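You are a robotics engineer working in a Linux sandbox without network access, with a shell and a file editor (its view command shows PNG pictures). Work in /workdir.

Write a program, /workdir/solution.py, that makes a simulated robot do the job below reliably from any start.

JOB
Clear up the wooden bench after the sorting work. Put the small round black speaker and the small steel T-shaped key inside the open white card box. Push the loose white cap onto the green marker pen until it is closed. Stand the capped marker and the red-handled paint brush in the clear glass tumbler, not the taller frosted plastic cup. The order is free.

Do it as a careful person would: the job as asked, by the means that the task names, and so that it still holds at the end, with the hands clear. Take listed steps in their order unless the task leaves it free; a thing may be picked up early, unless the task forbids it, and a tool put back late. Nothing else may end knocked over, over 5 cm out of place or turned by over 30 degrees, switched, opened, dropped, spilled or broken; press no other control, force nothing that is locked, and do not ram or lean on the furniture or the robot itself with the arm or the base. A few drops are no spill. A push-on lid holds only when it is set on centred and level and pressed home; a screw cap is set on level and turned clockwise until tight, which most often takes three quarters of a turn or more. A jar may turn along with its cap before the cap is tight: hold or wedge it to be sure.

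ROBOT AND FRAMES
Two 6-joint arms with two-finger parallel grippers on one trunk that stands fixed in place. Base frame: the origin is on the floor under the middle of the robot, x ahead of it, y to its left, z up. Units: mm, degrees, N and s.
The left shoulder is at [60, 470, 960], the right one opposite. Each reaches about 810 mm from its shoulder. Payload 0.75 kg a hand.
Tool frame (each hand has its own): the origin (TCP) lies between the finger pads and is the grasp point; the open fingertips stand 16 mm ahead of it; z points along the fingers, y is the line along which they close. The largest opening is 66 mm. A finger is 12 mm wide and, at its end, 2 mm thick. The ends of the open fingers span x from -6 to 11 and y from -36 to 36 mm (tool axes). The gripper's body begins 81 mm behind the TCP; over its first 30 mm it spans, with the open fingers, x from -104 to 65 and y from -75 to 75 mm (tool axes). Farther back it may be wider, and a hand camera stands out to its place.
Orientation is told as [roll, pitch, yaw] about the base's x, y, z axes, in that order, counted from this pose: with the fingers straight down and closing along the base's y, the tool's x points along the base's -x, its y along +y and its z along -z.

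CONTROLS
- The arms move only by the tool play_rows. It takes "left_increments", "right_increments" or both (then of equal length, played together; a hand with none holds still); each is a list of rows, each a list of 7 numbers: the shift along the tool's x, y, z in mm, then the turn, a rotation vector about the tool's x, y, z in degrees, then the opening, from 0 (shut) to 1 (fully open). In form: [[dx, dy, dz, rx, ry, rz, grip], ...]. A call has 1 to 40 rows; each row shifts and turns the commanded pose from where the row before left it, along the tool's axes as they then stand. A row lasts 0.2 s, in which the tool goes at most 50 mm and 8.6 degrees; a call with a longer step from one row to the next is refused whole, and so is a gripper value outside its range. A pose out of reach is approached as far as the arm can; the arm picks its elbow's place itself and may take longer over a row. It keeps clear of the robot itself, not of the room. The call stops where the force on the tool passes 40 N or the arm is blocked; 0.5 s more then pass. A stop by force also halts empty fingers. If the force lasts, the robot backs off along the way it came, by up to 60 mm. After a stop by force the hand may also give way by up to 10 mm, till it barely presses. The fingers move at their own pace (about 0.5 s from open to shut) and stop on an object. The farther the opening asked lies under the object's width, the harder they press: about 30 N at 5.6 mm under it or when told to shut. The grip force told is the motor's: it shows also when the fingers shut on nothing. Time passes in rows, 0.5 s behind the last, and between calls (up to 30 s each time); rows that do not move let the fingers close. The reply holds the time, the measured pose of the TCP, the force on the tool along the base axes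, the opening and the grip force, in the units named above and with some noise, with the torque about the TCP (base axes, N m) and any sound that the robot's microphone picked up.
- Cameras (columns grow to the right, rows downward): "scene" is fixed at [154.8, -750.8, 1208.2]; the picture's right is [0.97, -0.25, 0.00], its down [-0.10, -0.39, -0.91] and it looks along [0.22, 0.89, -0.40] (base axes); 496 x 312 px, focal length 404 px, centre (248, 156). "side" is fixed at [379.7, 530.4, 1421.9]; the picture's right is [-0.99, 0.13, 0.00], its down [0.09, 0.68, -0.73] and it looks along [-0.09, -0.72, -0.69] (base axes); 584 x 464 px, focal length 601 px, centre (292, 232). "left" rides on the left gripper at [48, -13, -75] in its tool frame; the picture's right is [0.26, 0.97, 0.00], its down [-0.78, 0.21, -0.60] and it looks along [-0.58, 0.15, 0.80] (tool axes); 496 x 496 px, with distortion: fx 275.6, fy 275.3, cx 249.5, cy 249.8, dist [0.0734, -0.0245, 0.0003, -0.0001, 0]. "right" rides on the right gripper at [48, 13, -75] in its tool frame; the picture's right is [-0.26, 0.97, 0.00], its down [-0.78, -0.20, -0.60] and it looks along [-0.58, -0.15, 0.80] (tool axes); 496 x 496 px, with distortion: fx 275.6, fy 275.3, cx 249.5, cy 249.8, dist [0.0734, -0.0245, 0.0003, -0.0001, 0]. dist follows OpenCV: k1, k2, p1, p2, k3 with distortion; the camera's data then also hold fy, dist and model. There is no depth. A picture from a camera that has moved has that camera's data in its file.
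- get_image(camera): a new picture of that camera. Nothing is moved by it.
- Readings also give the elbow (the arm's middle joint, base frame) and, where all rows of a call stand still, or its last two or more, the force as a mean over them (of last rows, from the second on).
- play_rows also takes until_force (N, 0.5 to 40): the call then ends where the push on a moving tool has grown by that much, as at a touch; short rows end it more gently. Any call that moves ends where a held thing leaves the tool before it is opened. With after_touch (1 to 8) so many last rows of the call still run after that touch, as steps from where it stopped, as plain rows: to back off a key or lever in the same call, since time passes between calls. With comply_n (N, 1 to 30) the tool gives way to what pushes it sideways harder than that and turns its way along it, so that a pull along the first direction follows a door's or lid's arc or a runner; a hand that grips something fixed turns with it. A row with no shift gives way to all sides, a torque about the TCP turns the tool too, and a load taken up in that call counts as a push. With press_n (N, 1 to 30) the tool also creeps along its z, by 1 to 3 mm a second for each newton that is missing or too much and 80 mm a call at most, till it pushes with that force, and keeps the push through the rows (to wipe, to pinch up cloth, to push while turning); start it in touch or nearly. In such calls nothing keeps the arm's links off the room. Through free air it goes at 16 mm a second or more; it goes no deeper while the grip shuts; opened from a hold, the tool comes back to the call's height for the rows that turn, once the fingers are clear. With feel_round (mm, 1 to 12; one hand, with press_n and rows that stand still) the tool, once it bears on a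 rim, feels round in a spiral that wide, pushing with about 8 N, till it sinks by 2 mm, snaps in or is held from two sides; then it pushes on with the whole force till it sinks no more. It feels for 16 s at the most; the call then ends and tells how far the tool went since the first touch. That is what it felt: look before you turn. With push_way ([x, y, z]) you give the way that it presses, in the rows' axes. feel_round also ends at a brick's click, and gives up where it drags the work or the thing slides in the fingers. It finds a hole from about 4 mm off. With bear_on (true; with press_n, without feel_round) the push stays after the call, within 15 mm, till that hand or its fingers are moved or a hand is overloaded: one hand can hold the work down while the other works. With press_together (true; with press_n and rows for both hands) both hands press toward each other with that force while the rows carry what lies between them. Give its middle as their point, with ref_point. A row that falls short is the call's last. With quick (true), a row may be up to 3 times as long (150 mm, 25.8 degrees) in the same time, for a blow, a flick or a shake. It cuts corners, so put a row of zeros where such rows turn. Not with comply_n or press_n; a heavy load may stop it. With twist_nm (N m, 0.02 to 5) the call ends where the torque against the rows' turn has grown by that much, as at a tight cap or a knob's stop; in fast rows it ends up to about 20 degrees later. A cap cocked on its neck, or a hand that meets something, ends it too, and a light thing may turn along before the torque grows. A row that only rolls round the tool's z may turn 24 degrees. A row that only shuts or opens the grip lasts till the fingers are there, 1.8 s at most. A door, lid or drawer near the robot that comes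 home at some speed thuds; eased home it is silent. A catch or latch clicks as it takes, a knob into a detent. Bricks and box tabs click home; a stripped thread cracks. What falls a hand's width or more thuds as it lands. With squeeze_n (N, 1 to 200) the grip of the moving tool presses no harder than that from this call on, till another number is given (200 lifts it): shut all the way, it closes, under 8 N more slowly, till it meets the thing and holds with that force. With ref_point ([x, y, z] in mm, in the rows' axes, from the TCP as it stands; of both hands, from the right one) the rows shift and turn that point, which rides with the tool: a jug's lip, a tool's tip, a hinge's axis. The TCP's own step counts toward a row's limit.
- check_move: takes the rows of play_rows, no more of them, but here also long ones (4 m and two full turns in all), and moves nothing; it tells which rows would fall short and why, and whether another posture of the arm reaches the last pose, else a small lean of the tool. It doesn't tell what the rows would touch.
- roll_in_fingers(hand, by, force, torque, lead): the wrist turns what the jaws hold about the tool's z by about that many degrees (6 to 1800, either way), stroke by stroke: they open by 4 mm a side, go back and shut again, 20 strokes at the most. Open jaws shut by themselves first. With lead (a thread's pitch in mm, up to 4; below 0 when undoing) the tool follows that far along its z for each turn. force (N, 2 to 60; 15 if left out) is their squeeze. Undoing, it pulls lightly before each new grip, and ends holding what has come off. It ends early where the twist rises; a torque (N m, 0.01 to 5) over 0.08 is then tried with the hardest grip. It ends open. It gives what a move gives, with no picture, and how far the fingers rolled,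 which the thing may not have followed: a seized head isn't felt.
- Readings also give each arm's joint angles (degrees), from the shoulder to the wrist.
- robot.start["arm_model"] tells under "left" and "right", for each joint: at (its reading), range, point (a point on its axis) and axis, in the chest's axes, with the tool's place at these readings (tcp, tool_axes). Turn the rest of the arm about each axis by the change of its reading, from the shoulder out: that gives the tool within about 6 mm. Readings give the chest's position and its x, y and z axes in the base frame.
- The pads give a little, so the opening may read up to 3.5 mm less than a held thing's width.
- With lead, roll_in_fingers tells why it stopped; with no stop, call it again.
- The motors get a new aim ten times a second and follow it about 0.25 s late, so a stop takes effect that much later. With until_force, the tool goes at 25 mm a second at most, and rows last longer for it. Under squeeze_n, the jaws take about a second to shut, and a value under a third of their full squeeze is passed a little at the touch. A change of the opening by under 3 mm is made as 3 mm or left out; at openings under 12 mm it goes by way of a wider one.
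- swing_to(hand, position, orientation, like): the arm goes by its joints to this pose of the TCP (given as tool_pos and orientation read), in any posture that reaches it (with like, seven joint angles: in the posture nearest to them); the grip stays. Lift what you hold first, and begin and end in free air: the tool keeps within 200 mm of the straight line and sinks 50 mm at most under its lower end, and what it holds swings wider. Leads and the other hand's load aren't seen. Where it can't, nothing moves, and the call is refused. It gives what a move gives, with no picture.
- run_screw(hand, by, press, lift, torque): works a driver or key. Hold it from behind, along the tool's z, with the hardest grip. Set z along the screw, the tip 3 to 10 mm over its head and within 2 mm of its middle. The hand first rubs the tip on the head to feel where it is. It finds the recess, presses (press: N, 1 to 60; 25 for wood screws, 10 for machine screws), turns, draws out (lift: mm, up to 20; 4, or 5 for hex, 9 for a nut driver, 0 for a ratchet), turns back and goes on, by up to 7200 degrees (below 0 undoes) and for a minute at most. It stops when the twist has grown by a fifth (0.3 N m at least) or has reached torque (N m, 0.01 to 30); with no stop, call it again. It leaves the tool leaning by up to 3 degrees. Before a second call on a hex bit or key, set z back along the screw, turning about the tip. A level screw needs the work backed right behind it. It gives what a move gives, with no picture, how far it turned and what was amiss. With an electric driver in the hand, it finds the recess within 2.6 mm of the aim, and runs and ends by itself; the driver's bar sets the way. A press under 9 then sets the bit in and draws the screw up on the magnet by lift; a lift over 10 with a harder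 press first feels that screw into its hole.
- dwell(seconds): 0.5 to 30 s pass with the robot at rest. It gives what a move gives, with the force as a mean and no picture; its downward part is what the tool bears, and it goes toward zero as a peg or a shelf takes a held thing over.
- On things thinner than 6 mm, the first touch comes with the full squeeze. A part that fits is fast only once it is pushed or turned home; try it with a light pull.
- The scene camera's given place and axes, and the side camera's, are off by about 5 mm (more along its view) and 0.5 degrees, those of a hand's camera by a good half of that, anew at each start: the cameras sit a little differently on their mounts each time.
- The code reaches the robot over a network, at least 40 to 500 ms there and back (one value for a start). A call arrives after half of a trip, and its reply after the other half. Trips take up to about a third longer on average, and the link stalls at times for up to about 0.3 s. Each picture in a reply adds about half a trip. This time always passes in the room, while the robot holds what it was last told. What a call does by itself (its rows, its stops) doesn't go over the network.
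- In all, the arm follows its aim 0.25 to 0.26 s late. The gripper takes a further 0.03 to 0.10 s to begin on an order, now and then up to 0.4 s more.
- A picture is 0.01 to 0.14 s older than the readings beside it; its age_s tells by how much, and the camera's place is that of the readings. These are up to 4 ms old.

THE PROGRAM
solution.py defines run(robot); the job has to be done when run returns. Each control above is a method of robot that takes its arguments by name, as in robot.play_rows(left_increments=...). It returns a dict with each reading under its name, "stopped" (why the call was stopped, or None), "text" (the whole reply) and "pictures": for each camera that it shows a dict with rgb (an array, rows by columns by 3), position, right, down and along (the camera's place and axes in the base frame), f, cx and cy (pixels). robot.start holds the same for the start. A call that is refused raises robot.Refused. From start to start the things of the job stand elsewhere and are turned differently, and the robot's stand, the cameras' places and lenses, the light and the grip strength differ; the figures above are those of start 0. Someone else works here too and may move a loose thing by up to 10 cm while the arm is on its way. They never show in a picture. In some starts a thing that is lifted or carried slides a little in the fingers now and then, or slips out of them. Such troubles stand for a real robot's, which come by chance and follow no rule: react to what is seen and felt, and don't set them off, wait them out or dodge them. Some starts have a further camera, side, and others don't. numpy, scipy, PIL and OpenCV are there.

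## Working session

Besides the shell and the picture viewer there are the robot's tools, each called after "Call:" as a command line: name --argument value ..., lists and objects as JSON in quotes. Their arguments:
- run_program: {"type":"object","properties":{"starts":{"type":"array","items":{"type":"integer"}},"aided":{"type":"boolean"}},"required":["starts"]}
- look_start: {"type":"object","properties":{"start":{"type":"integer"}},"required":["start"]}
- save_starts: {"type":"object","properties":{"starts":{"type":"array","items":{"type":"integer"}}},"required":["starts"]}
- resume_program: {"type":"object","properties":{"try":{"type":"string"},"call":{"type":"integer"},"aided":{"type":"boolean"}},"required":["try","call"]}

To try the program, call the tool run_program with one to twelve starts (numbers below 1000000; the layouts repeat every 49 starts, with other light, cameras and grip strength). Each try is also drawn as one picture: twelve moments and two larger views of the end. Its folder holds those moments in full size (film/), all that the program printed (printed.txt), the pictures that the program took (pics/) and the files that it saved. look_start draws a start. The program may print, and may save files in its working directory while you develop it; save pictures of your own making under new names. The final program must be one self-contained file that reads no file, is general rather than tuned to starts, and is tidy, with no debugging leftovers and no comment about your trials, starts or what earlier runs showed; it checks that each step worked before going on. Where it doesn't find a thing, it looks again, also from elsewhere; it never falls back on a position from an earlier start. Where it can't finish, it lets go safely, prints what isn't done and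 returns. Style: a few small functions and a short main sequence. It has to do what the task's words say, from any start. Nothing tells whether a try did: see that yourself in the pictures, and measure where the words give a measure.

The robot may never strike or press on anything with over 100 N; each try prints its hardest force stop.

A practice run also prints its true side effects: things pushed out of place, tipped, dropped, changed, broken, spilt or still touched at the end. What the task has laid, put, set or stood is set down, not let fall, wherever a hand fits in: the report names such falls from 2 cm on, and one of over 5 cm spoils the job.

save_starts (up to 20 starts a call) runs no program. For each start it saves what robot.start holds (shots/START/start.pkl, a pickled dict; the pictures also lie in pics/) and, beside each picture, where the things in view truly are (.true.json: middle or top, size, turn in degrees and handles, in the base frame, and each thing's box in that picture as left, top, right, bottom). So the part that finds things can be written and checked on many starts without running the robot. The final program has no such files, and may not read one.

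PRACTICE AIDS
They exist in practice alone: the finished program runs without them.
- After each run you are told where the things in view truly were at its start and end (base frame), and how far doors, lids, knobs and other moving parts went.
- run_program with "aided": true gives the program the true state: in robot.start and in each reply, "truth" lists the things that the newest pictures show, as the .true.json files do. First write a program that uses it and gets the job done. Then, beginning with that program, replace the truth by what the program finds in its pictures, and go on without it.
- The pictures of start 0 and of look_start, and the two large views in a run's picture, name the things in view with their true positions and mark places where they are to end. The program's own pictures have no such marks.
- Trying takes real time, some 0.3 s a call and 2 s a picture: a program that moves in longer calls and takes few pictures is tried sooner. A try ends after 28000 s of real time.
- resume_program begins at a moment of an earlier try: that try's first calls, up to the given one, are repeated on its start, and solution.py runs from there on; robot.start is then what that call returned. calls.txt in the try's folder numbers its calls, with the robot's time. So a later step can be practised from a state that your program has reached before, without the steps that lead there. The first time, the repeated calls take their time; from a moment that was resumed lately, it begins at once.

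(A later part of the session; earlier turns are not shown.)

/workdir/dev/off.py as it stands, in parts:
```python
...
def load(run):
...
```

View /workdir/v/c.png

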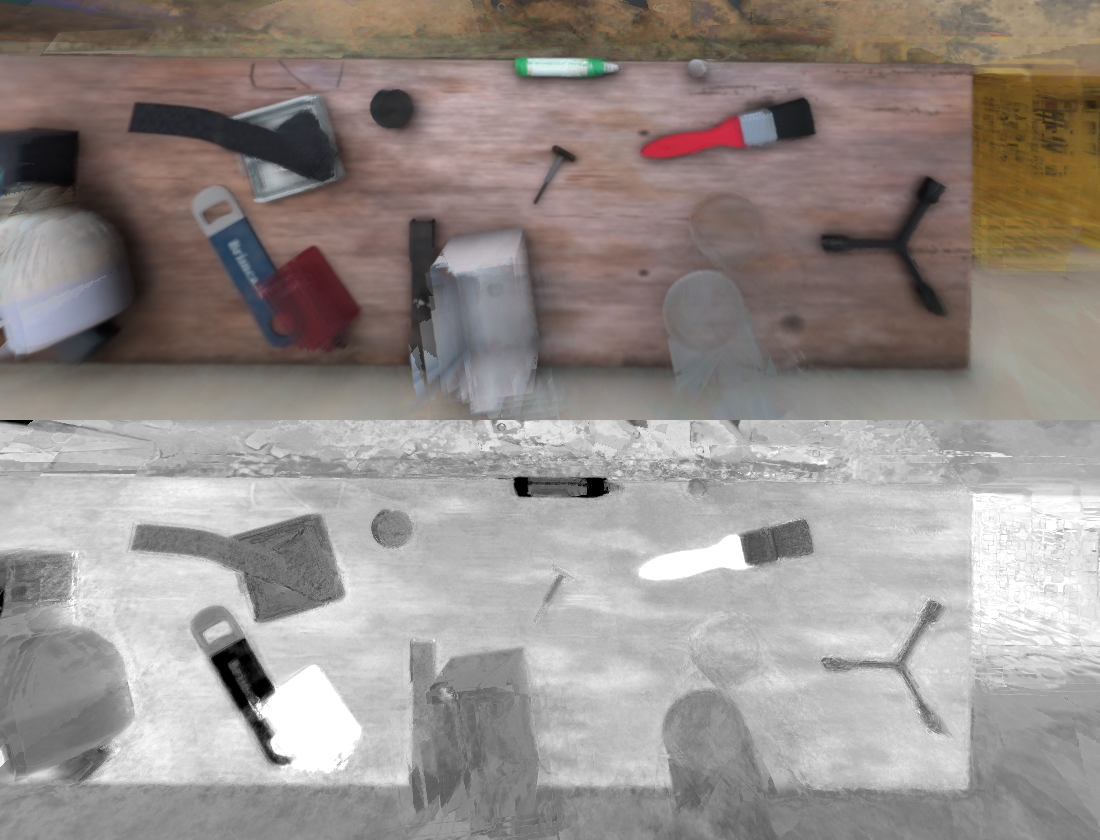

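```bash
cd /workdir; ls; ls src dev runs; cat src/a_kin.py src/b_arm.py
```

```text
dev
grid.py
mont.py
pics
runs
shots
solution.py
src
start0
tab.py
v
dev:
an1.py
an2.py
an3.py
an4.py
ba.py
err1.py
exp2.py
exp3.py
explib.py
fit.py
fit2.py
kin.py
logger.py
meas.py
meas2.py
meas3.py
meas4.py
off.py
sfm.py
t_cal.py
tab.py

runs:
004_start1
005_start1
005_start3
005_start7
006_start1

src:
a_kin.py
b_arm.py
c_view.py
import itertools

import cv2
import numpy as np
from scipy import ndimage, optimize, sparse
from scipy.spatial import cKDTree
from scipy.spatial.transform import Rotation

X, Y, Z = np.eye(3)


class Trouble(Exception):
    """A step did not work out."""


# ---------------------------------------------------------------- poses (4 x 4, mm, degrees)

def pose(place=(0, 0, 0), axes=np.eye(3)):
    out = np.eye(4)
    out[:3, :3], out[:3, 3] = axes, place
    return out


def shift(*place):
    return pose(np.ravel(place))


def turn(axis, degrees=1.0):
    return pose(axes=cv2.Rodrigues(np.radians(np.multiply(axis, degrees), dtype=float))[0])


def rotvec(frame):
    return Rotation.from_matrix(frame[:3, :3]).as_rotvec(degrees=True)


def inv(frame):
    return pose(-frame[:3, :3].T @ frame[:3, 3], frame[:3, :3].T)


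def apply(frame, points):
    return np.asarray(points, float) @ frame[:3, :3].T + frame[:3, 3]


def unit(vector):
    return vector / np.linalg.norm(vector, axis=-1, keepdims=True)


def gap(a, b):
    """Distance and angle between two poses."""
    return np.linalg.norm(a[:3, 3] - b[:3, 3]), np.linalg.norm(rotvec(inv(a) @ b))


# ---------------------------------------------------------------- arm kinematics

UPPER_ARM, FOREARM, WRIST_TO_TCP = np.array([59.55, 0, 300]), 300.0, 199.7
JOINT_LOW = np.array([-168, -98, 24, -168, 12, -168])
JOINT_HIGH = np.array([168, 66, 170, 168, 120, 168])
FINGERS_DOWN = turn(Y, 180)


def links(shoulder, q):
    """The elbow's, the wrist's and the tool's frame at these joint angles."""
    upper = shift(shoulder) @ turn(Z, q[0]) @ turn(Y, q[1])
    elbow = upper @ shift(UPPER_ARM) @ turn(Y, q[2] - 90)
    wrist = elbow @ shift(FOREARM * X) @ turn(X, q[3]) @ turn(Y, q[4])
    return elbow, wrist, wrist @ turn(X, q[5]) @ shift(WRIST_TO_TCP * X) @ turn(Y, 90)


def joints_for(shoulder, tool):
    """The elbow-up joint angles that give this tool pose, or None out of reach."""
    wrist = tool[:3, 3] - WRIST_TO_TCP * tool[:3, 2] - shoulder
    span, upper = np.linalg.norm(wrist), np.linalg.norm(UPPER_ARM)
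    if not 50 < span < upper + FOREARM:
        return None
    crank = np.arctan2(UPPER_ARM[0], UPPER_ARM[2])
    lift = np.arccos((upper ** 2 + span ** 2 - FOREARM ** 2) / (2 * upper * span))
    bend = np.arccos((span ** 2 - upper ** 2 - FOREARM ** 2) / (2 * upper * FOREARM))
    q = np.degrees([np.arctan2(wrist[1], wrist[0]),
                    np.arccos(wrist[2] / span) - lift - crank, bend + crank])
    m = inv(turn(Z, q[0]) @ turn(Y, q[1] + q[2] - 90)) @ tool @ turn(Y, -90)
    return np.r_[q, np.degrees([np.arctan2(m[1, 0], -m[2, 0]), np.arccos(np.clip(m[0, 0], -1, 1)),
                                np.arctan2(m[0, 1], m[0, 2])])]


# ---------------------------------------------------------------- moving an arm

FULL_OPENING = 66.0
FRICTION_BAND = np.array([0.08, 0.9, 0.35, 0.08, 0.25, 0.15])


def eased(count):
    return (1 - np.cos(np.pi * np.arange(1, count + 1) / count)) / 2


class Arm:
    """One arm. Poses are true ones: the readings with the calibrated errors added."""

    def __init__(self, robot, name):
        self.robot, self.name = robot, name
        self.shoulder = np.add(robot.start["chest position"], robot.start["arm_model"][name]["point"][1])
        self.errors = np.zeros(12)
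        self.lead = np.zeros(6)
        self.opening = FULL_OPENING
        self.load = None
        self.read(robot.start)
        self.home = self.read_q

    def read(self, reply):
        spin = Rotation.from_euler("xyz", reply[self.name + "_orientation"], degrees=True)
        q = joints_for(self.shoulder, pose(reply[self.name + "_tool_pos"], spin.as_matrix()) @ FINGERS_DOWN)
        if q is not None:
            self.read_q = q
        self.width = reply[self.name + "_width"]
        self.force = np.array(reply[self.name + "_wrist_force"])

    @property
    def q(self):
        return self.read_q + self.errors[:6]

    @property
    def tool(self):
        return links(self.shoulder, self.q)[2]

    def solve(self, tool):
        q = joints_for(self.shoulder, tool)
        return q if q is not None and (q > JOINT_LOW).all() and (q < JOINT_HIGH).all() else None

    def line(self, start, goal, speed):
        """Joint angles along a straight move at about speed mm a row, or None out of reach."""
        length, angle = gap(start, goal)
        spin = rotvec(inv(start) @ goal)
        path = [self.solve(shift(s * (goal - start)[:3, 3]) @ start @ turn(spin, s))
                for s in eased(int(1.6 * max(length / speed, angle / 5)) + 1)]
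        return None if any(q is None for q in path) else path

    def arc(self, start, goal):
        """Joint angles along a move by the joints."""
        tools = [links(self.shoulder, q)[2] for q in np.linspace(start, goal, 7)]
        length, angle = 6 * np.max([gap(a, b) for a, b in zip(tools, tools[1:])], axis=0)
        return [start + s * (goal - start) for s in eased(int(1.6 * max(length / 32, angle / 6.5)) + 1)]

    def play(self, rows, **options):
        for first in range(0, len(rows), 40):
            chunk = [[*map(float, row), self.opening / FULL_OPENING] for row in rows[first:first + 40]]
            reply = self.robot.play_rows(**{self.name + "_increments": chunk}, **options)
            self.read(reply)
            if reply["stopped"]:
                break
        return reply["stopped"]

    def follow(self, path, **options):
        """Runs along joint angles, leading each joint by its friction; tells why it stopped."""
        stops = np.vstack([self.read_q, np.array(path) - self.errors[:6]])
        aims, lead = [self.read_q + self.lead], self.lead
        for before, after in zip(stops, stops[1:]):
            lead = np.where(np.abs(after - before) > 0.02, np.sign(after - before) * FRICTION_BAND, lead)
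            aims.append(after + lead)
        tools = [links(self.shoulder, q)[2] for q in aims + aims[-1:]]
        steps = [inv(a) @ b for a, b in zip(tools, tools[1:])]
        stopped = self.play([np.r_[step[:3, 3], rotvec(step)] for step in steps], **options)
        self.lead = lead if stopped else np.clip(aims[-1] - self.read_q, -FRICTION_BAND, FRICTION_BAND)
        return stopped

    def settle(self, goal, tolerance=0.7):
        """Takes up what a move has left over."""
        for _ in range(6):
            off, angle = gap(self.tool, goal)
            q = joints_for(self.shoulder, goal)
            if q is None or (off < tolerance and angle < tolerance):
                break
            self.follow([q])

    def grip(self, opening, **options):
        self.opening = float(np.clip(opening, 0, FULL_OPENING))
        self.play([np.zeros(6)] * 3, **options)
```

```bash
cd /workdir; cat src/c_view.py; cat dev/off.py dev/logger.py dev/tab.py; cat grid.py; ls dev
```

```text
# ---------------------------------------------------------------- pictures and self-calibration

CALIBRATION_SPREAD = np.array([1, 1, 1, 3, 3, 3, 3, 3, 3, 0.25, 0.25, 0.25])


class View:
    """A hand camera's picture, placed by its arm's present calibration."""

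    def __init__(self, arm, picture):
        self.arm, self.rgb, self.width = arm, np.ascontiguousarray(picture["rgb"]), arm.width
        self.read_q = arm.read_q
        axes = np.column_stack([picture["right"], picture["down"], picture["along"]])
        read = pose(picture["position"], Rotation.from_matrix(axes).as_matrix())
        self.mount = inv(links(arm.shoulder, self.read_q)[2]) @ read
        self.focal = np.array([picture["f"], picture.get("fy", picture["f"])])
        self.centre = np.array([picture["cx"], picture["cy"]])
        self.dist = np.array(picture.get("dist", np.zeros(5)), float)
        self.place()

    def camera_for(self, errors):
        tool = links(self.arm.shoulder, self.read_q + errors[:6])[2]
        return tool @ shift(errors[6:9]) @ self.mount @ turn(errors[9:12])

    def place(self):
        self.camera = self.camera_for(self.arm.errors)
        self.tool = links(self.arm.shoulder, self.read_q + self.arm.errors[:6])[2]
        self.eye = self.camera[:3, 3]

    def project(self, points):
        """Pixels of base-frame points; far outside the picture for those out of view."""
        local = apply(inv(self.camera), points)
        flat = local[..., :2] / np.maximum(local[..., 2:], 1e-3)
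        r2 = np.minimum((flat ** 2).sum(-1, keepdims=True), 2.5)
        pixels = flat * (1 + self.dist[0] * r2 + self.dist[1] * r2 ** 2) * self.focal + self.centre
        return np.clip(pixels, -2000, 2500)

    def undistort(self, pixels):
        flat = (np.reshape(pixels, (-1, 1, 2)) - self.centre) / self.focal
        return cv2.undistortPoints(flat, np.eye(3), self.dist).reshape(-1, 2)


def features(view):
    grey = cv2.GaussianBlur(cv2.cvtColor(view.rgb, cv2.COLOR_RGB2GRAY), (0, 0), 0.7)
    mask = cv2.erode(view.free.astype(np.uint8), np.ones((9, 9)))
    sift = cv2.SIFT_create(1200, contrastThreshold=0.012, enable_precise_upscale=True)
    points, marks = sift.detectAndCompute(grey, mask)
    if len(points) < 10:
        return np.zeros((2, 2)), np.zeros((2, 128), np.float32)
    return view.undistort([p.pt for p in points]), np.sqrt(marks / marks.sum(1, keepdims=True))


def matches(first, second):
    """Index pairs of the features that two pictures share."""
    apart = 1 - first[1] @ second[1].T
    best, two = apart.argmin(1), np.partition(apart, 1, axis=1)
    mutual = apart.argmin(0)[best] == np.arange(len(best))
    found = np.nonzero(mutual & (two[:, 0] < 0.55 * two[:, 1]))[0]
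    if len(found) >= 12:
        _, fits = cv2.findEssentialMat(first[0][found], second[0][best[found]], np.eye(3),
                                       cv2.RANSAC, 0.99, 0.005, 200)
        if fits is not None and fits.sum() >= 12:
            return np.column_stack([found, best[found]])[fits[:, 0] > 0]
    return np.zeros((0, 2), int)


def sightings(views):
    """For each sighting of a landmark in three or more views: view, landmark, image point."""
    found = [features(view) for view in views]
    first = np.cumsum([0] + [len(f[0]) for f in found])
    pairs = np.vstack([matches(found[i], found[j]) + first[[i, j]]
                       for i, j in itertools.combinations(range(len(views)), 2)])
    graph = sparse.coo_matrix((np.ones(len(pairs)), pairs.T), shape=(first[-1],) * 2)
    mark = sparse.csgraph.connected_components(graph, directed=False)[1]
    seen_in = np.repeat(np.arange(len(views)), np.diff(first))
    distinct = np.bincount(np.unique(np.column_stack([mark, seen_in]), axis=0)[:, 0])
    keep = ((distinct >= 3) & (distinct == np.bincount(mark)))[mark]
    if keep.sum() < 200:
        raise Trouble("the hand cameras see too little to calibrate the arms")
    points = np.vstack([f[0] for f in found])
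    return seen_in[keep], np.unique(mark[keep], return_inverse=True)[1], points[keep]


def summed(index, values):
    out = np.zeros((index.max() + 1,) + values.shape[1:])
    np.add.at(out, index, values)
    return out


def triangulate(cameras, mark, flat):
    rays = unit(np.einsum("nij,nj->ni", cameras[:, :3, :3], np.c_[flat, np.ones(len(flat))]))
    across = 1.001 * np.eye(3) - rays[:, :, None] * rays[:, None]
    aim = across @ (cameras[:, :3, 3] + 400 * rays)[..., None]
    return np.linalg.solve(summed(mark, across), summed(mark, aim))[..., 0]


def camera_motion(view, arms):
    """How the camera shifts and turns (own axes; mm, rad) with each calibration value."""
    out = np.zeros((6, len(arms), 12))
    for k, step in enumerate(np.eye(12) * 0.01):
        moved = inv(view.camera) @ view.camera_for(view.arm.errors + step)
        spin = (moved - moved.T)[[2, 0, 1], [1, 2, 0]] / 2
        out[:, arms.index(view.arm), k] = np.r_[moved[:3, 3], spin] / 0.01
    return out.reshape(6, -1)


def adjust(arms, views, seen_in, mark, flat, places, tolerance):
    """One robust Gauss-Newton step on the arms' errors and the landmarks; gives the misfits."""
    cameras = np.array([view.camera for view in views])[seen_in]
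    local = np.einsum("nji,nj->ni", cameras[:, :3, :3], places[mark] - cameras[:, :3, 3])
    depth, focal = np.maximum(local[:, 2:], 30), views[0].focal[0]
    miss = (local[:, :2] / depth - flat) * focal
    size = np.where(local[:, 2] > 60, np.linalg.norm(miss, axis=1), 1e3)
    weight = (1 / np.hypot(tolerance, size))[:, None, None]
    by_local = np.concatenate([np.tile(np.eye(2), (len(flat), 1, 1)),
                               -(local[:, :2] / depth)[..., None]], 2) * (focal / depth)[..., None]
    by_local, miss = by_local * weight, miss[..., None] * weight
    by_place = by_local @ cameras[:, :3, :3].transpose(0, 2, 1)
    by_error = np.concatenate([-by_local, np.cross(by_local, local[:, None])], 2)
    by_error = by_error @ np.array([camera_motion(view, arms) for view in views])[seen_in]
    own = np.linalg.inv(summed(mark, by_place.transpose(0, 2, 1) @ by_place) + np.eye(3) / 150 ** 2)
    shared = summed(mark, by_place.transpose(0, 2, 1) @ by_error)
    pull = summed(mark, by_place.transpose(0, 2, 1) @ miss)
    errors = np.concatenate([arm.errors for arm in arms])
    prior = np.tile(4 / CALIBRATION_SPREAD ** 2, len(arms))
    by_error, tied = by_error.reshape(-1, len(errors)), (own @ shared).reshape(-1, len(errors))
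    normal = by_error.T @ by_error + np.diag(prior) - tied.T @ shared.reshape(tied.shape)
    step = -np.linalg.solve(normal, by_error.T @ miss.ravel() + prior * errors - tied.T @ pull.ravel())
    places -= (own @ (pull + (shared @ step)[..., None]))[..., 0]
    for arm, value in zip(arms, (errors + step).reshape(len(arms), -1)):
        arm.errors = value
    for view in views:
        view.place()
    return size


def calibrate(arms, views):
    """Finds the joints' zero errors and the cameras' seats; gives the well-seen landmarks."""
    seen_in, mark, flat = sightings(views)
    for tolerances in ([30, 30, 15, 8, 4], [4, 2, 2, 1, 1, 0.7, 0.7, 0.7]):
        places = triangulate(np.array([view.camera for view in views])[seen_in], mark, flat)
        for tolerance in tolerances:
            misfit = adjust(arms, views, seen_in, mark, flat, places, tolerance)
    if np.median(misfit) > 1.2:
        raise Trouble("the arms' calibration does not fit the pictures")
    rays = unit(places[mark] - np.array([view.eye for view in views])[seen_in])
    count = np.bincount(mark)
    parallax = 1 - np.linalg.norm(summed(mark, rays), axis=1) / count
    return places[(summed(mark, misfit) / count < 1) & (parallax > 0.004)]


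import sys,pickle,time
exec(open('src/a_kin.py').read()+open('src/c_view.py').read())
np.set_printoptions(linewidth=200,suppress=True,precision=2)
class FakeArm:
    def __init__(s,h): s.name=h;s.shoulder=np.array([60,470 if h=='left' else -470,960.]);s.errors=np.zeros(12)
def load(run):
    L=pickle.load(open(run+'/log.pkl','rb'));arms={h:FakeArm(h) for h in('left','right')};V=[]
    for n,k,o,*_ in L:
        if 'left_tool_pos' in o:
            for h,a in arms.items():
                a.read_q=joints_for(a.shoulder,pose(o[h+'_tool_pos'],Rotation.from_euler('xyz',o[h+'_orientation'],degrees=True).as_matrix())@FINGERS_DOWN);a.width=o[h+'_width']
        for c,p in o.get('pictures',{}).items():
            if c in arms: V.append(View(arms[c],p))
    for h in arms:
        a=np.array([v.rgb.mean(2) for v in V if v.arm.name==h]);m=np.percentile(a,90,axis=0)>70
        for v in V:
            if v.arm.name==h: v.free=m
    return list(arms.values()),V
def ortho(v,F,w,h,k,gam=1,step=10):
    u,t=np.meshgrid(np.arange(w[0],w[1],1/k),np.arange(h[0],h[1],1/k))
    px=v.project(apply(F,np.stack([u,t,0*u],-1))).astype('f4')
    im=cv2.remap(v.rgb,px[...,0],px[...,1],cv2.INTER_CUBIC)[:,:,::-1];im=(255*(im/255)**gam).astype('u1').copy();o=im.copy()
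    for x in range(-300,300,step):
        cv2.line(o,(int((x-w[0])*k),0),(int((x-w[0])*k),2000),(0,255,255) if x%50==0 else (255,255,0),1)
        cv2.line(o,(0,int((x-h[0])*k)),(2000,int((x-h[0])*k)),(0,255,255) if x%50==0 else (255,255,0),1)
    im=cv2.addWeighted(im,.75,o,.25,0)
    for x in range(-300,300,2*step):
        cv2.putText(im,str(x),(int((x-w[0])*k),10),0,.35,(0,0,255),1);cv2.putText(im,str(x),(0,int((x-h[0])*k)),0,.35,(0,0,255),1)
    return im
import pickle as _pk
class _Log:
    def __init__(s,r): s._r=r;s.start=r.start;s.Refused=r.Refused;s.L=[('start',{},r.start)]
    def __getattr__(s,n):
        f=getattr(s._r,n)
        def g(**k):
            o=f(**k);s.L.append((n,k,o));return o
        return g
_run=run
def run(robot):
    np.set_printoptions(linewidth=200,suppress=True,precision=2)
    r=_Log(robot)
    try: _run(r)
    finally: _pk.dump(r.L,open('log.pkl','wb'))
import json,glob,sys,pickle,os,numpy as np
def truth(s):
    T={}
    for f in glob.glob(f'shots/{s}/pics/*.true.json'):
        for t in json.load(open(f))['things']:
            if 'top' not in t: T[t['name']]=t
    return T
if __name__=='__main__':
  for s in sorted(int(x) for x in os.listdir('shots')):
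    T=truth(s)
    d=pickle.load(open(f'shots/{s}/start.pkl','rb'))
    o='%3d '%s
    for n,k in [('green marker','M'),('marker cap','C'),('glass tumbler','G'),('frosted plastic cup','F'),('narrow red paint brush','B'),('small black speaker','S'),('small steel t key','K'),('white card insert','X')]:
        t=T.get(n)
        o+=' %s(%4d,%4d,%4d)'%(k,*t['centre'][:2],t['yaw']) if t else ' %s(     ----     )'%k
    print(o, T['green marker']['foot_top_z'][0], len(d['pictures']))
import sys,cv2,numpy as np,os
out=sys.argv[1];n=int(sys.argv[2]);fs=sys.argv[3:]
S=int(os.environ.get('S',496))
ims=[]
for f in fs:
    im=cv2.imread(f); k=S/max(im.shape[:2]); im=cv2.resize(im,None,fx=k,fy=k,interpolation=cv2.INTER_AREA if k<1 else cv2.INTER_CUBIC)
    im=np.pad(im,((0,S-im.shape[0]),(0,S-im.shape[1]),(0,0))).copy()
    cv2.putText(im,os.path.basename(f)[:-4],(4,16),0,.55,(0,255,255),1); ims.append(im)
while len(ims)%n: ims.append(ims[0]*0)
cv2.imwrite(out,np.vstack([np.hstack(ims[i:i+n]) for i in range(0,len(ims),n)]))
an1.py
an2.py
an3.py
an4.py
ba.py
err1.py
exp2.py
exp3.py
explib.py
fit.py
fit2.py
kin.py
logger.py
meas.py
meas2.py
meas3.py
meas4.py
off.py
sfm.py
t_cal.py
tab.py
```

View /workdir/start0/pics/000_side.png

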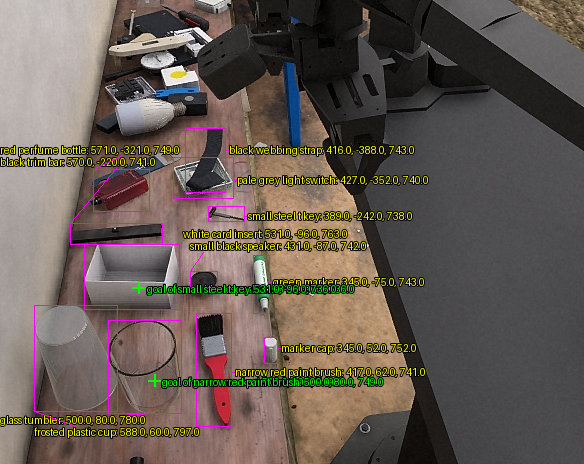

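```bash
cd /workdir; cat dev/exp3.py; cat dev/exp2.py; python tab.py | head -52; ls runs/005_start1 runs/006_start1 | head -40
```

```text
def go(a,T,tol=.5):
    q=a.solve(T);assert q is not None,(a.name,T,joints_for(a.shoulder,T))
    a.follow(a.arc(a.q,q));s='%s %.1f'%(a.name,gap(a.tool,T)[0])
    for i in range(5):
        if gap(a.tool,T)[0]<tol: break
        a.follow([q]);s+=' %.1f'%gap(a.tool,T)[0]
    print(s,a.q-q)
def down(p,yaw=0,pitch=0,roll=0): return shift(p)@turn(X,roll)@turn(Y,pitch)@turn(Z,yaw)@FINGERS_DOWN
def run(robot):
    L,R=arms=[Arm(robot,n) for n in('left','right')]
    for a in arms: a.errors=np.array(ERR[arms.index(a)])
    pic=lambda a: robot.get_image(camera=a.name)
    go(R,down([330,-350,1050]))
    for p,yaw,pi,ro in [([345,102,830],0,0,0),([345,160,820],-90,0,0),([390,140,800],0,-40,0),([345,-25,800],0,0,0),([360,-25,800],-90,0,0),([383,275,830],0,0,0),([383,275,830],-90,0,0),([470,130,900],0,0,0),([430,130,900],-60,0,0)]:
        go(L,shift(0,0,60)@L.tool,3);go(L,down(np.add(p,[0,0,50]),yaw,pi,ro),3);go(L,down(p,yaw,pi,ro));pic(L)
    go(L,down([330,350,1050]))
    for p,yaw,pi,ro in [([425,-173,790],0,0,0),([425,-173,790],90,0,0),([480,-120,800],0,-10,0),([440,-99,790],0,-40,0),([470,-20,900],0,-20,10)]:
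        go(R,shift(0,0,60)@R.tool,3);go(R,down(np.add(p,[0,0,50]),yaw,pi,ro),3);go(R,down(p,yaw,pi,ro));pic(R)
    go(R,down([380,-130,1000]))
    cam=shift(48,-13,-75)@pose(axes=Rotation.from_matrix(np.array([[.26,.97,0],[-.78,.21,-.6],[-.58,.15,.8]]).T).as_matrix())
    C=pose([380,120,1060],np.array([[1,0,0],[0,0,-1],[0,-1,0.]]).T@np.diag([-1,1,1.]))
    C=pose([380,120,1060],np.array([[-1,0,0],[0,0,-1],[0,-1,0.]]).T)
    best=None
    for r in range(0,360,15):
        T=C@turn(Z,r)@inv(cam);q=L.solve(T)
        if q is not None and (best is None or np.abs(q-L.q).max()<best[0]): best=np.abs(q-L.q).max(),T
    go(L,best[1])
    for yaw in (0,90,-90):
        go(R,down([380,-110,1000],yaw))
        for w in (66,17):
            R.grip(w);pic(L);pic(R)
    R.grip(66)
    robot.get_image(camera='scene')
import pickle
LOG=[]
R0=np.diag([-1.,1,-1])
def E(r,p,y): return Rot.from_euler('xyz',[r,p,y],degrees=True).as_matrix()@R0
LO=np.array([-170,-100,8,-170,-100,-170]);HI=np.array([170,66,172,170,120,170])
class B:
    def __init__(s,robot):
        s.r=robot;s.last=robot.start;s.grip={'left':1.,'right':1.}
        s.cmd={h:s.pose(h) for h in SH};LOG.append(('start',{},robot.start,dict(s.cmd)))
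    def call(s,name,**k):
        o=getattr(s.r,name)(**k);LOG.append((name,k,o,dict(s.cmd)))
        if 'left_tool_pos' in o: s.last=o
        return o
    def pose(s,h):
        return np.array(s.last[h+'_tool_pos']),Rot.from_euler('xyz',s.last[h+'_orientation'],degrees=True).as_matrix()@R0
    def qc(s,h): return ik(h,*s.cmd[h],ref=jq(s.last,h))
    def goq(s,h,q,v=35,w=7,hold=1,**k):
        q0=s.qc(h);n=1
        while True:
            P=[s.cmd[h]]+[fk(h,q0+(q-q0)*(i+1)/n) for i in range(n)]
            rows=[[*(a[1].T@(b[0]-a[0])),*Rot.from_matrix(a[1].T@b[1]).as_rotvec(degrees=True),s.grip[h]] for a,b in zip(P,P[1:])]
            r=np.array(rows)
            if np.linalg.norm(r[:,:3],axis=1).max()<=v and np.linalg.norm(r[:,3:6],axis=1).max()<=w: break
            n+=1
        s.cmd[h]=P[-1]
        rows=r.tolist()+[[0,0,0,0,0,0,s.grip[h]]]*hold
        for i in range(0,len(rows),40):
            o=s.call('play_rows',**{h+'_increments':rows[i:i+40]},**k)
        if o['stopped']: print('STOP',o['stopped'])
        return o
    def pic(s,c): return s.call('get_image',camera=c)
def run(robot):
    b=B(robot);rng=np.random.default_rng(int(robot.start['left_tool_pos'][0]*10))
    try:
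        for h,o in (('left','right'),('right','left')):
            s=-SIGN[h]
            b.goq(o,ik(o,np.array([330,-s*420.,1100]),E(0,0,0)))
            for i in range(30):
                while True:
                    p=np.array([rng.uniform(330,440),s*rng.uniform(-80,300),rng.uniform(900,1000)])
                    R=Rot.from_rotvec([rng.uniform(-45,45),rng.uniform(-30,20),0],degrees=True).as_matrix()@E(0,0,rng.uniform(-100,100))
                    q=ik(h,p,R)
                    if q is not None and (q>LO).all() and (q<HI).all() and abs(q[4])>25 and abs(q[3])<100: break
                b.goq(h,q);b.pic(h)
                for j in range(2):
                    b.goq(h,np.clip(b.qc(h)+rng.normal(0,1.0,6)*[1,1,1,2,2,2],LO,HI))
                    if j==1 and i%2==0: b.pic(h)
        b.pic('scene');b.pic('side')
    finally:
        pickle.dump(LOG,open('log.pkl','wb'))
  0  M( 345, -75,   0) C( 345,  52, -90) G( 500,  80, -90) F( 588,  60, -90) B( 417,  62, -85) S( 431, -87, -75) K( 389,-242, -24) X( 531, -96,  -9) 733.0 4
  1  M( 345, -25,   0) C( 345, 102, -90) G( 500, 130, -90) F( 588, 110, -90) B( 383, 275, -97) S( 503, -99, 157) K( 425,-173,  55) X( 523,  15, 176) 733.0 4
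  2  M( 395, -25,   0) C( 395, 102, -90) G( 550, 130, -90) F( 638, 110, -90) B( 475, 170, 110) S( 425,-202,-122) K( 476, -84,-178) X( 612, -65,  30) 733.0 4
  3  M( 345, -25,   0) C( 345, 102, -90) G( 500, 130, -90) F( 588, 110, -90) B( 397,  92, -90) S( 435,-130,  64) K( 412, -51,-120) X( 582, -36,-100) 733.0 4
  4  M( 395,  25,   0) C( 395, 152, -90) G( 550, 180, -90) F( 638, 160, -90) B( 453, 293, -84) S( 427, -86,  57) K( 516, -75, -12) X( 526,  23,-150) 733.0 4
  5  M( 345, -75,   0) C( 345,  52, -90) G( 500,  80, -90) F( 588,  60, -90) B( 409, 104,  97) S( 366,-185,  52) K( 395,-251,  18) X( 504, -86, 115) 733.0 4
  6  M( 345, -25,   0) C( 345, 102, -90) G( 500, 130, -90) F( 588, 110, -90) B( 410, 209, -91) S( 401, -54,  48) K( 387,-188,-103) X( 593, -70,  73) 733.0 4
  7  M( 345, -25,   0) C( 345, 102, -90) G( 500, 130, -90) F( 588, 110, -90) B( 409, 129, 103) S( 386,-196,  47) K( 455, -44, 151) X( 567, -98,   9) 733.0 4
  8  M( 345, -25,   0) C( 345, 102, -90) G( 500, 130, -90) F( 588, 110, -90) B( 394, 254, 102) S( 435, -37,-133) K( 399,-154, 113) X( 553, -44,-106) 733.0 4
  9  M( 345, -25,   0) C( 345, 102, -90) G( 500, 130, -90) F(     ----     ) B( 407,  97, -86) S( 385,-139,-131) K( 425,-207,-165) X( 584, -73,-163) 733.0 4
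 10  M( 395, -25,   0) C( 395, 102, -90) G( 550, 130, -90) F( 638, 110, -90) B( 475, 170, 110) S( 421,-119, 145) K( 509,-200, 112) X( 583, -50, 133) 733.0 4
 11  M( 345, -25,   0) C( 345, 102, -90) G( 500, 130, -90) F( 588, 110, -90) B( 425, 170, 110) S( 399,-113, -32) K( 374,-208,  15) X( 516, -56,-179) 733.0 4
 12  M( 345,-125,   0) C( 345,   2, -90) G( 500,  30, -90) F( 588,  10, -90) B( 425,  69, 110) S( 441,-213, -80) K( 459,-127,-105) X( 582,-173, 119) 733.0 4
 13  M( 345, -25,   0) C( 345, 102, -90) G( 500, 130, -90) F( 588, 110, -90) B( 425, 170, 110) S( 420, -72,-136) K( 381,-146, 126) X( 582, -36,  23) 733.0 4
 14  M( 345, -25,   0) C( 345, 102, -90) G( 500, 130, -90) F( 588, 110, -90) B( 403, 202, -86) S( 413, -40,  49) K( 439,-114,  88) X( 565, -41,-172) 733.0 4
 15  M( 345, -25,   0) C( 345, 102, -90) G( 500, 130, -90) F( 588, 110, -90) B( 425, 170, 110) S( 368,-161,  60) K( 441,-131,-111) X( 572,   2,  -2) 733.0 4
 16  M( 345, -25,   0) C( 345, 102, -90) G( 444,  59,-149) F( 588, 110, -90) B( 361, 226,  85) S( 395,-134, -17) K( 416, -66,-149) X( 583, -62,  52) 733.0 4
 17  M( 345, -25,   0) C( 345, 102, -90) G( 500, 130, -90) F( 588, 110, -90) B( 425, 170, 110) S( 438,-131, -69) K( 516,-121, -18) X( 467,  25,   0) 733.0 4
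 18  M( 262,-297, -45) C( 352,-207,-135) G( 481,-297,-135) F( 529,-373,-135) B( 437,-140,  47) S( 284,-402,  -6) K( 250,-478,-121) X( 413,-465,-113) 733.0 4
 19  M( 345, -25,   0) C( 345, 102, -90) G( 484, 114,-107) F( 588, 110, -90) B( 373, 252, 112) S( 358,-152,  52) K( 441, -88,  61) X( 549, -44, 100) 733.0 4
 20  M( 395,  25,   0) C( 395, 152, -90) G( 550, 180, -90) F(     ----     ) B( 475, 220, 110) S( 413,-138,-113) K( 493,-105,   8) X( 505,  13,-148) 733.0 4
 21  M( 345,-125,   0) C( 345,   2, -90) G( 500,  30, -90) F( 588,  10, -90) B( 425,  69, 110) S( 421,-194,-177) K( 445,-293,-135) X( 604,-145,  92) 733.0 4
 22  M( 345, -25,   0) C( 345, 102, -90) G( 500, 130, -90) F( 588, 110, -90) B( 387, 142,  91) S( 361,-197,  67) K( 433,-138, -85) X( 486, -14,  75) 733.0 4
 23  M( 345, -25,   0) C( 345, 102, -90) G( 500, 130, -90) F( 588, 110, -90) B( 413,  61,  83) S( 384,-137, -73) K( 457, -89,-105) X( 556, -54, -64) 733.0 4
 24  M( 345, -25,   0) C( 345, 102, -90) G( 432,  44,  91) F( 588, 110, -90) B( 416, 222, -88) S( 450,-172, -90) K( 423, -62, -63) X( 552, -69, 100) 733.0 4
 25  M( 345, -25,   0) C( 345, 102, -90) G( 434, 118, -46) F( 588, 110, -90) B( 381, 276,-103) S( 409,-204,-175) K( 425, -70,-128) X( 561, -78, -48) 733.0 4
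 26  M( 345, -25,   0) C( 345, 102, -90) G( 500, 130, -90) F( 588, 110, -90) B( 425, 169, 110) S( 401,-192,-138) K( 459,-134, -95) X( 566, -50, -61) 733.0 4
 27  M( 345, -25,   0) C( 345, 102, -90) G( 473,  74,  75) F( 588, 110, -90) B( 405, 223, -95) S( 358,-189,-166) K( 448,-185, 146) X( 479, -55,  96) 733.0 4
 28  M( 345, -25,   0) C( 345, 102, -90) G( 500, 130, -90) F( 588, 110, -90) B( 395, 184,  99) S( 390,-140, 151) K( 452,-180, -81) X( 443, -30,  79) 733.0 4
 29  M( 345, -75,   0) C( 345,  52, -90) G( 500,  80, -90) F( 588,  60, -90) B( 388, 126,  86) S( 368,-258,  96) K( 401, -99, 128) X( 599, -89, -87) 733.0 4
 30  M( 345, -25,   0) C( 345, 102, -90) G( 500, 130, -90) F( 588, 110, -90) B( 387, 195,  93) S( 359,-189, 134) K( 452,-132,  37) X( 490, -28, -97) 733.0 4
 31  M( 345, -25,   0) C( 345, 102, -90) G( 482, 101,  83) F( 588, 110, -90) B( 353, 256,  88) S( 388,-190,-150) K( 462,-200, -74) X( 574, -44,-161) 733.0 4
 32  M( 395, -75,   0) C( 395,  52, -90) G( 550,  80, -90) F( 638,  60, -90) B( 446, 212,  85) S( 490,-205,-123) K( 480,-127,  23) X( 615, -72,  36) 733.0 4
 33  M( 345, -25,   0) C( 345, 102, -90) G( 500, 130, -90) F( 588, 110, -90) B( 384, 293,  91) S( 375,-214, -88) K( 406, -86,  96) X( 587, -63,-173) 733.0 4
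 34  M( 345, -25,   0) C( 345, 102, -90) G( 500, 130, -90) F( 588, 110, -90) B( 412, 170,  85) S( 362,-202,  23) K( 420,-117,  87) X( 549, -48, 131) 733.0 4
 35  M( 345, -75,   0) C( 345,  52, -90) G( 488,  63,-175) F( 588,  60, -90) B( 398, 113, -84) S( 395,-235, 132) K( 460,-235,-103) X( 488,-102, 172) 733.0 4
 36  M( 345, -75,   0) C( 345,  52, -90) G( 500,  80, -90) F( 588,  60, -90) B( 425, 119, 110) S( 379,-171, -38) K( 447,-245, 148) X( 500,-114,  84) 733.0 4
 37  M( 345, -25,   0) C( 345, 102, -90) G( 500, 130, -90) F( 588, 110, -90) B( 425, 169, 110) S( 443,-209, 105) K( 406, -65, 145) X( 529, -56, 174) 733.0 4
 38  M( 345, -25,   0) C( 345, 102, -90) G( 500, 130, -90) F( 588, 110, -90) B( 425, 170, 110) S( 373,-213, 179) K( 435, -35,-120) X( 570, -11,  91) 733.0 4
 39  M( 395, -25,   0) C( 395, 102, -90) G( 550, 130, -90) F( 638, 110, -90) B( 419, 251,-108) S( 455,-129,-125) K( 495,-209, 152) X( 514, -19, -31) 733.0 4
 40  M( 345, -25,   0) C( 345, 102, -90) G( 500, 130, -90) F( 588, 110, -90) B( 377, 209, -72) S( 370,-129,  34) K( 426,-210, -12) X( 460, -43,  80) 733.0 4
 41  M( 345, -25,   0) C( 345, 102, -90) G( 500, 130, -90) F( 588, 110, -90) B( 402, 233, -96) S( 395,-107, -75) K( 461,-158,-103) X( 555, -12, 124) 733.0 4
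 42  M( 345,-125,   0) C( 345,   2, -90) G( 500,  30, -90) F( 588,  10, -90) B( 425,  70, 110) S( 436,-181, 142) K( 387,-308, 147) X( 560,-156,   3) 733.0 4
 43  M( 345, -25,   0) C( 345, 102, -90) G( 500, 130, -90) F( 588, 110, -90) B( 425, 170, 110) S( 390,-188,-129) K( 403, -44,-117) X( 524, -64, 146) 733.0 4
 44  M( 345, -25,   0) C( 345, 102, -90) G( 500, 130, -90) F( 588, 110, -90) B( 393, 213,  82) S( 413,-204, -96) K( 497,-120,-160) X( 435, -13, 138) 733.0 4
 45  M( 395, -75,   0) C( 395,  52, -90) G( 550,  80, -90) F( 638,  60, -90) B( 423, 191, 103) S( 408,-249,-126) K( 486,-223, -79) X( 487, -76,  75) 733.0 4
 46  M( 395, -25,   0) C( 395, 102, -90) G( 520, 137, -39) F( 638, 110, -90) B( 417, 212,  84) S( 456,-195,-103) K( 459, -58, -77) X( 576, -13, 172) 733.0 4
 47  M( 345, -75,   0) C( 345,  52, -90) G( 500,  80, -90) F( 588,  60, -90) B( 401, 117, -86) S( 423,-176,-100) K( 424, -97, -43) X( 552, -75, 117) 733.0 4
 48  M( 345, -25,   0) C( 345, 102, -90) G( 500, 130, -90) F( 588, 110, -90) B( 414, 127,  88) S( 365,-137,-118) K( 454,-122,  93) X( 572, -63,-135) 733.0 4
 49  M( 345, -75,   0) C( 345,  52, -90) G( 500,  80, -90) F( 588,  60, -90) B( 417,  62, -85) S( 431, -87, -75) K( 389,-242, -24) X( 531, -96,  -9) 733.0 4
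 50  M( 345, -25,   0) C( 345, 102, -90) G( 500, 130, -90) F( 588, 110, -90) B( 383, 275, -97) S( 503, -99, 157) K( 425,-173,  55) X( 523,  15, 176) 733.0 4
 67  M( 262,-297, -45) C( 352,-207,-135) G( 481,-297,-135) F( 529,-373,-135) B( 437,-140,  47) S( 284,-402,  -6) K( 250,-478,-121) X( 413,-465,-113) 733.0 4
runs/005_start1:
ba.pkl
calls.txt
errors.pkl
film
film.png
log.pkl
pics
printed.txt
solution.py
tracks.pkl

runs/006_start1:
calls.txt
film
film.png
log.pkl
pics
printed.txt
solution.pyException ignored on flushing sys.stdout:
BrokenPipeError: [Errno 32] Broken pipe
```

```bash
cd /workdir; python - <<'E'
import pickle,glob,numpy as np
P=[]
for s in range(49):
    d=pickle.load(open(f'shots/{s}/start.pkl','rb'));P.append(d['left_tool_pos']+d['right_tool_pos'])
P=np.array(P);print(P.min(0),P.max(0),P[18]);print(d['arm_model']['left']['point'])
E
ls runs/006_start1/pics | head -60 | tr '\n' ' '; S=400 python grid.py v/a.png 4 $(ls runs/006_start1/pics/*left.png | sed -n '2p;4p;5p;7p;9p;10p') $(ls runs/006_start1/pics/*right.png | sed -n '2p;4p;5p;6p;7p;8p')
```

```text
[ 261.7   48.8 1010.1  265.2 -406.  1011.4] [ 395.6  469.4 1119.   396.3  -86.9 1133.6] [ 395.6  469.4 1036.6  278.3 -406.  1133.6]
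[[60.0, 470.0, -48.0], [60.0, 470.0, 0.0], [60.0, 470.0, 0.0], [143.5, 365.2, 274.9], [268.0, 208.7, 279.9], [330.2, 130.5, 282.4], [329.5, 131.5, 177.6]]
000_left.json 000_left.png 000_right.json 000_right.png 000_scene.json 000_scene.png 000_side.json 000_side.png 012_left.json 012_left.png 021_left.json 021_left.png 034_left.json 034_left.png 045_left.json 045_left.png 057_left.json 057_left.png 073_left.json 073_left.png 084_left.json 084_left.png 095_left.json 095_left.png 107_left.json 107_left.png 125_right.json 125_right.png 136_right.json 136_right.png 147_right.json 147_right.png 159_right.json 159_right.png 170_right.json 170_right.png 188_left.json 188_left.png 189_right.json 189_right.png 192_left.json 192_left.png 193_right.json 193_right.png 202_left.json 202_left.png 203_right.json 203_right.png 205_left.json 205_left.png 206_right.json 206_right.png 216_left.json 216_left.png 217_right.json 217_right.png 219_left.json 219_left.png 220_right.json 220_right.png 
```

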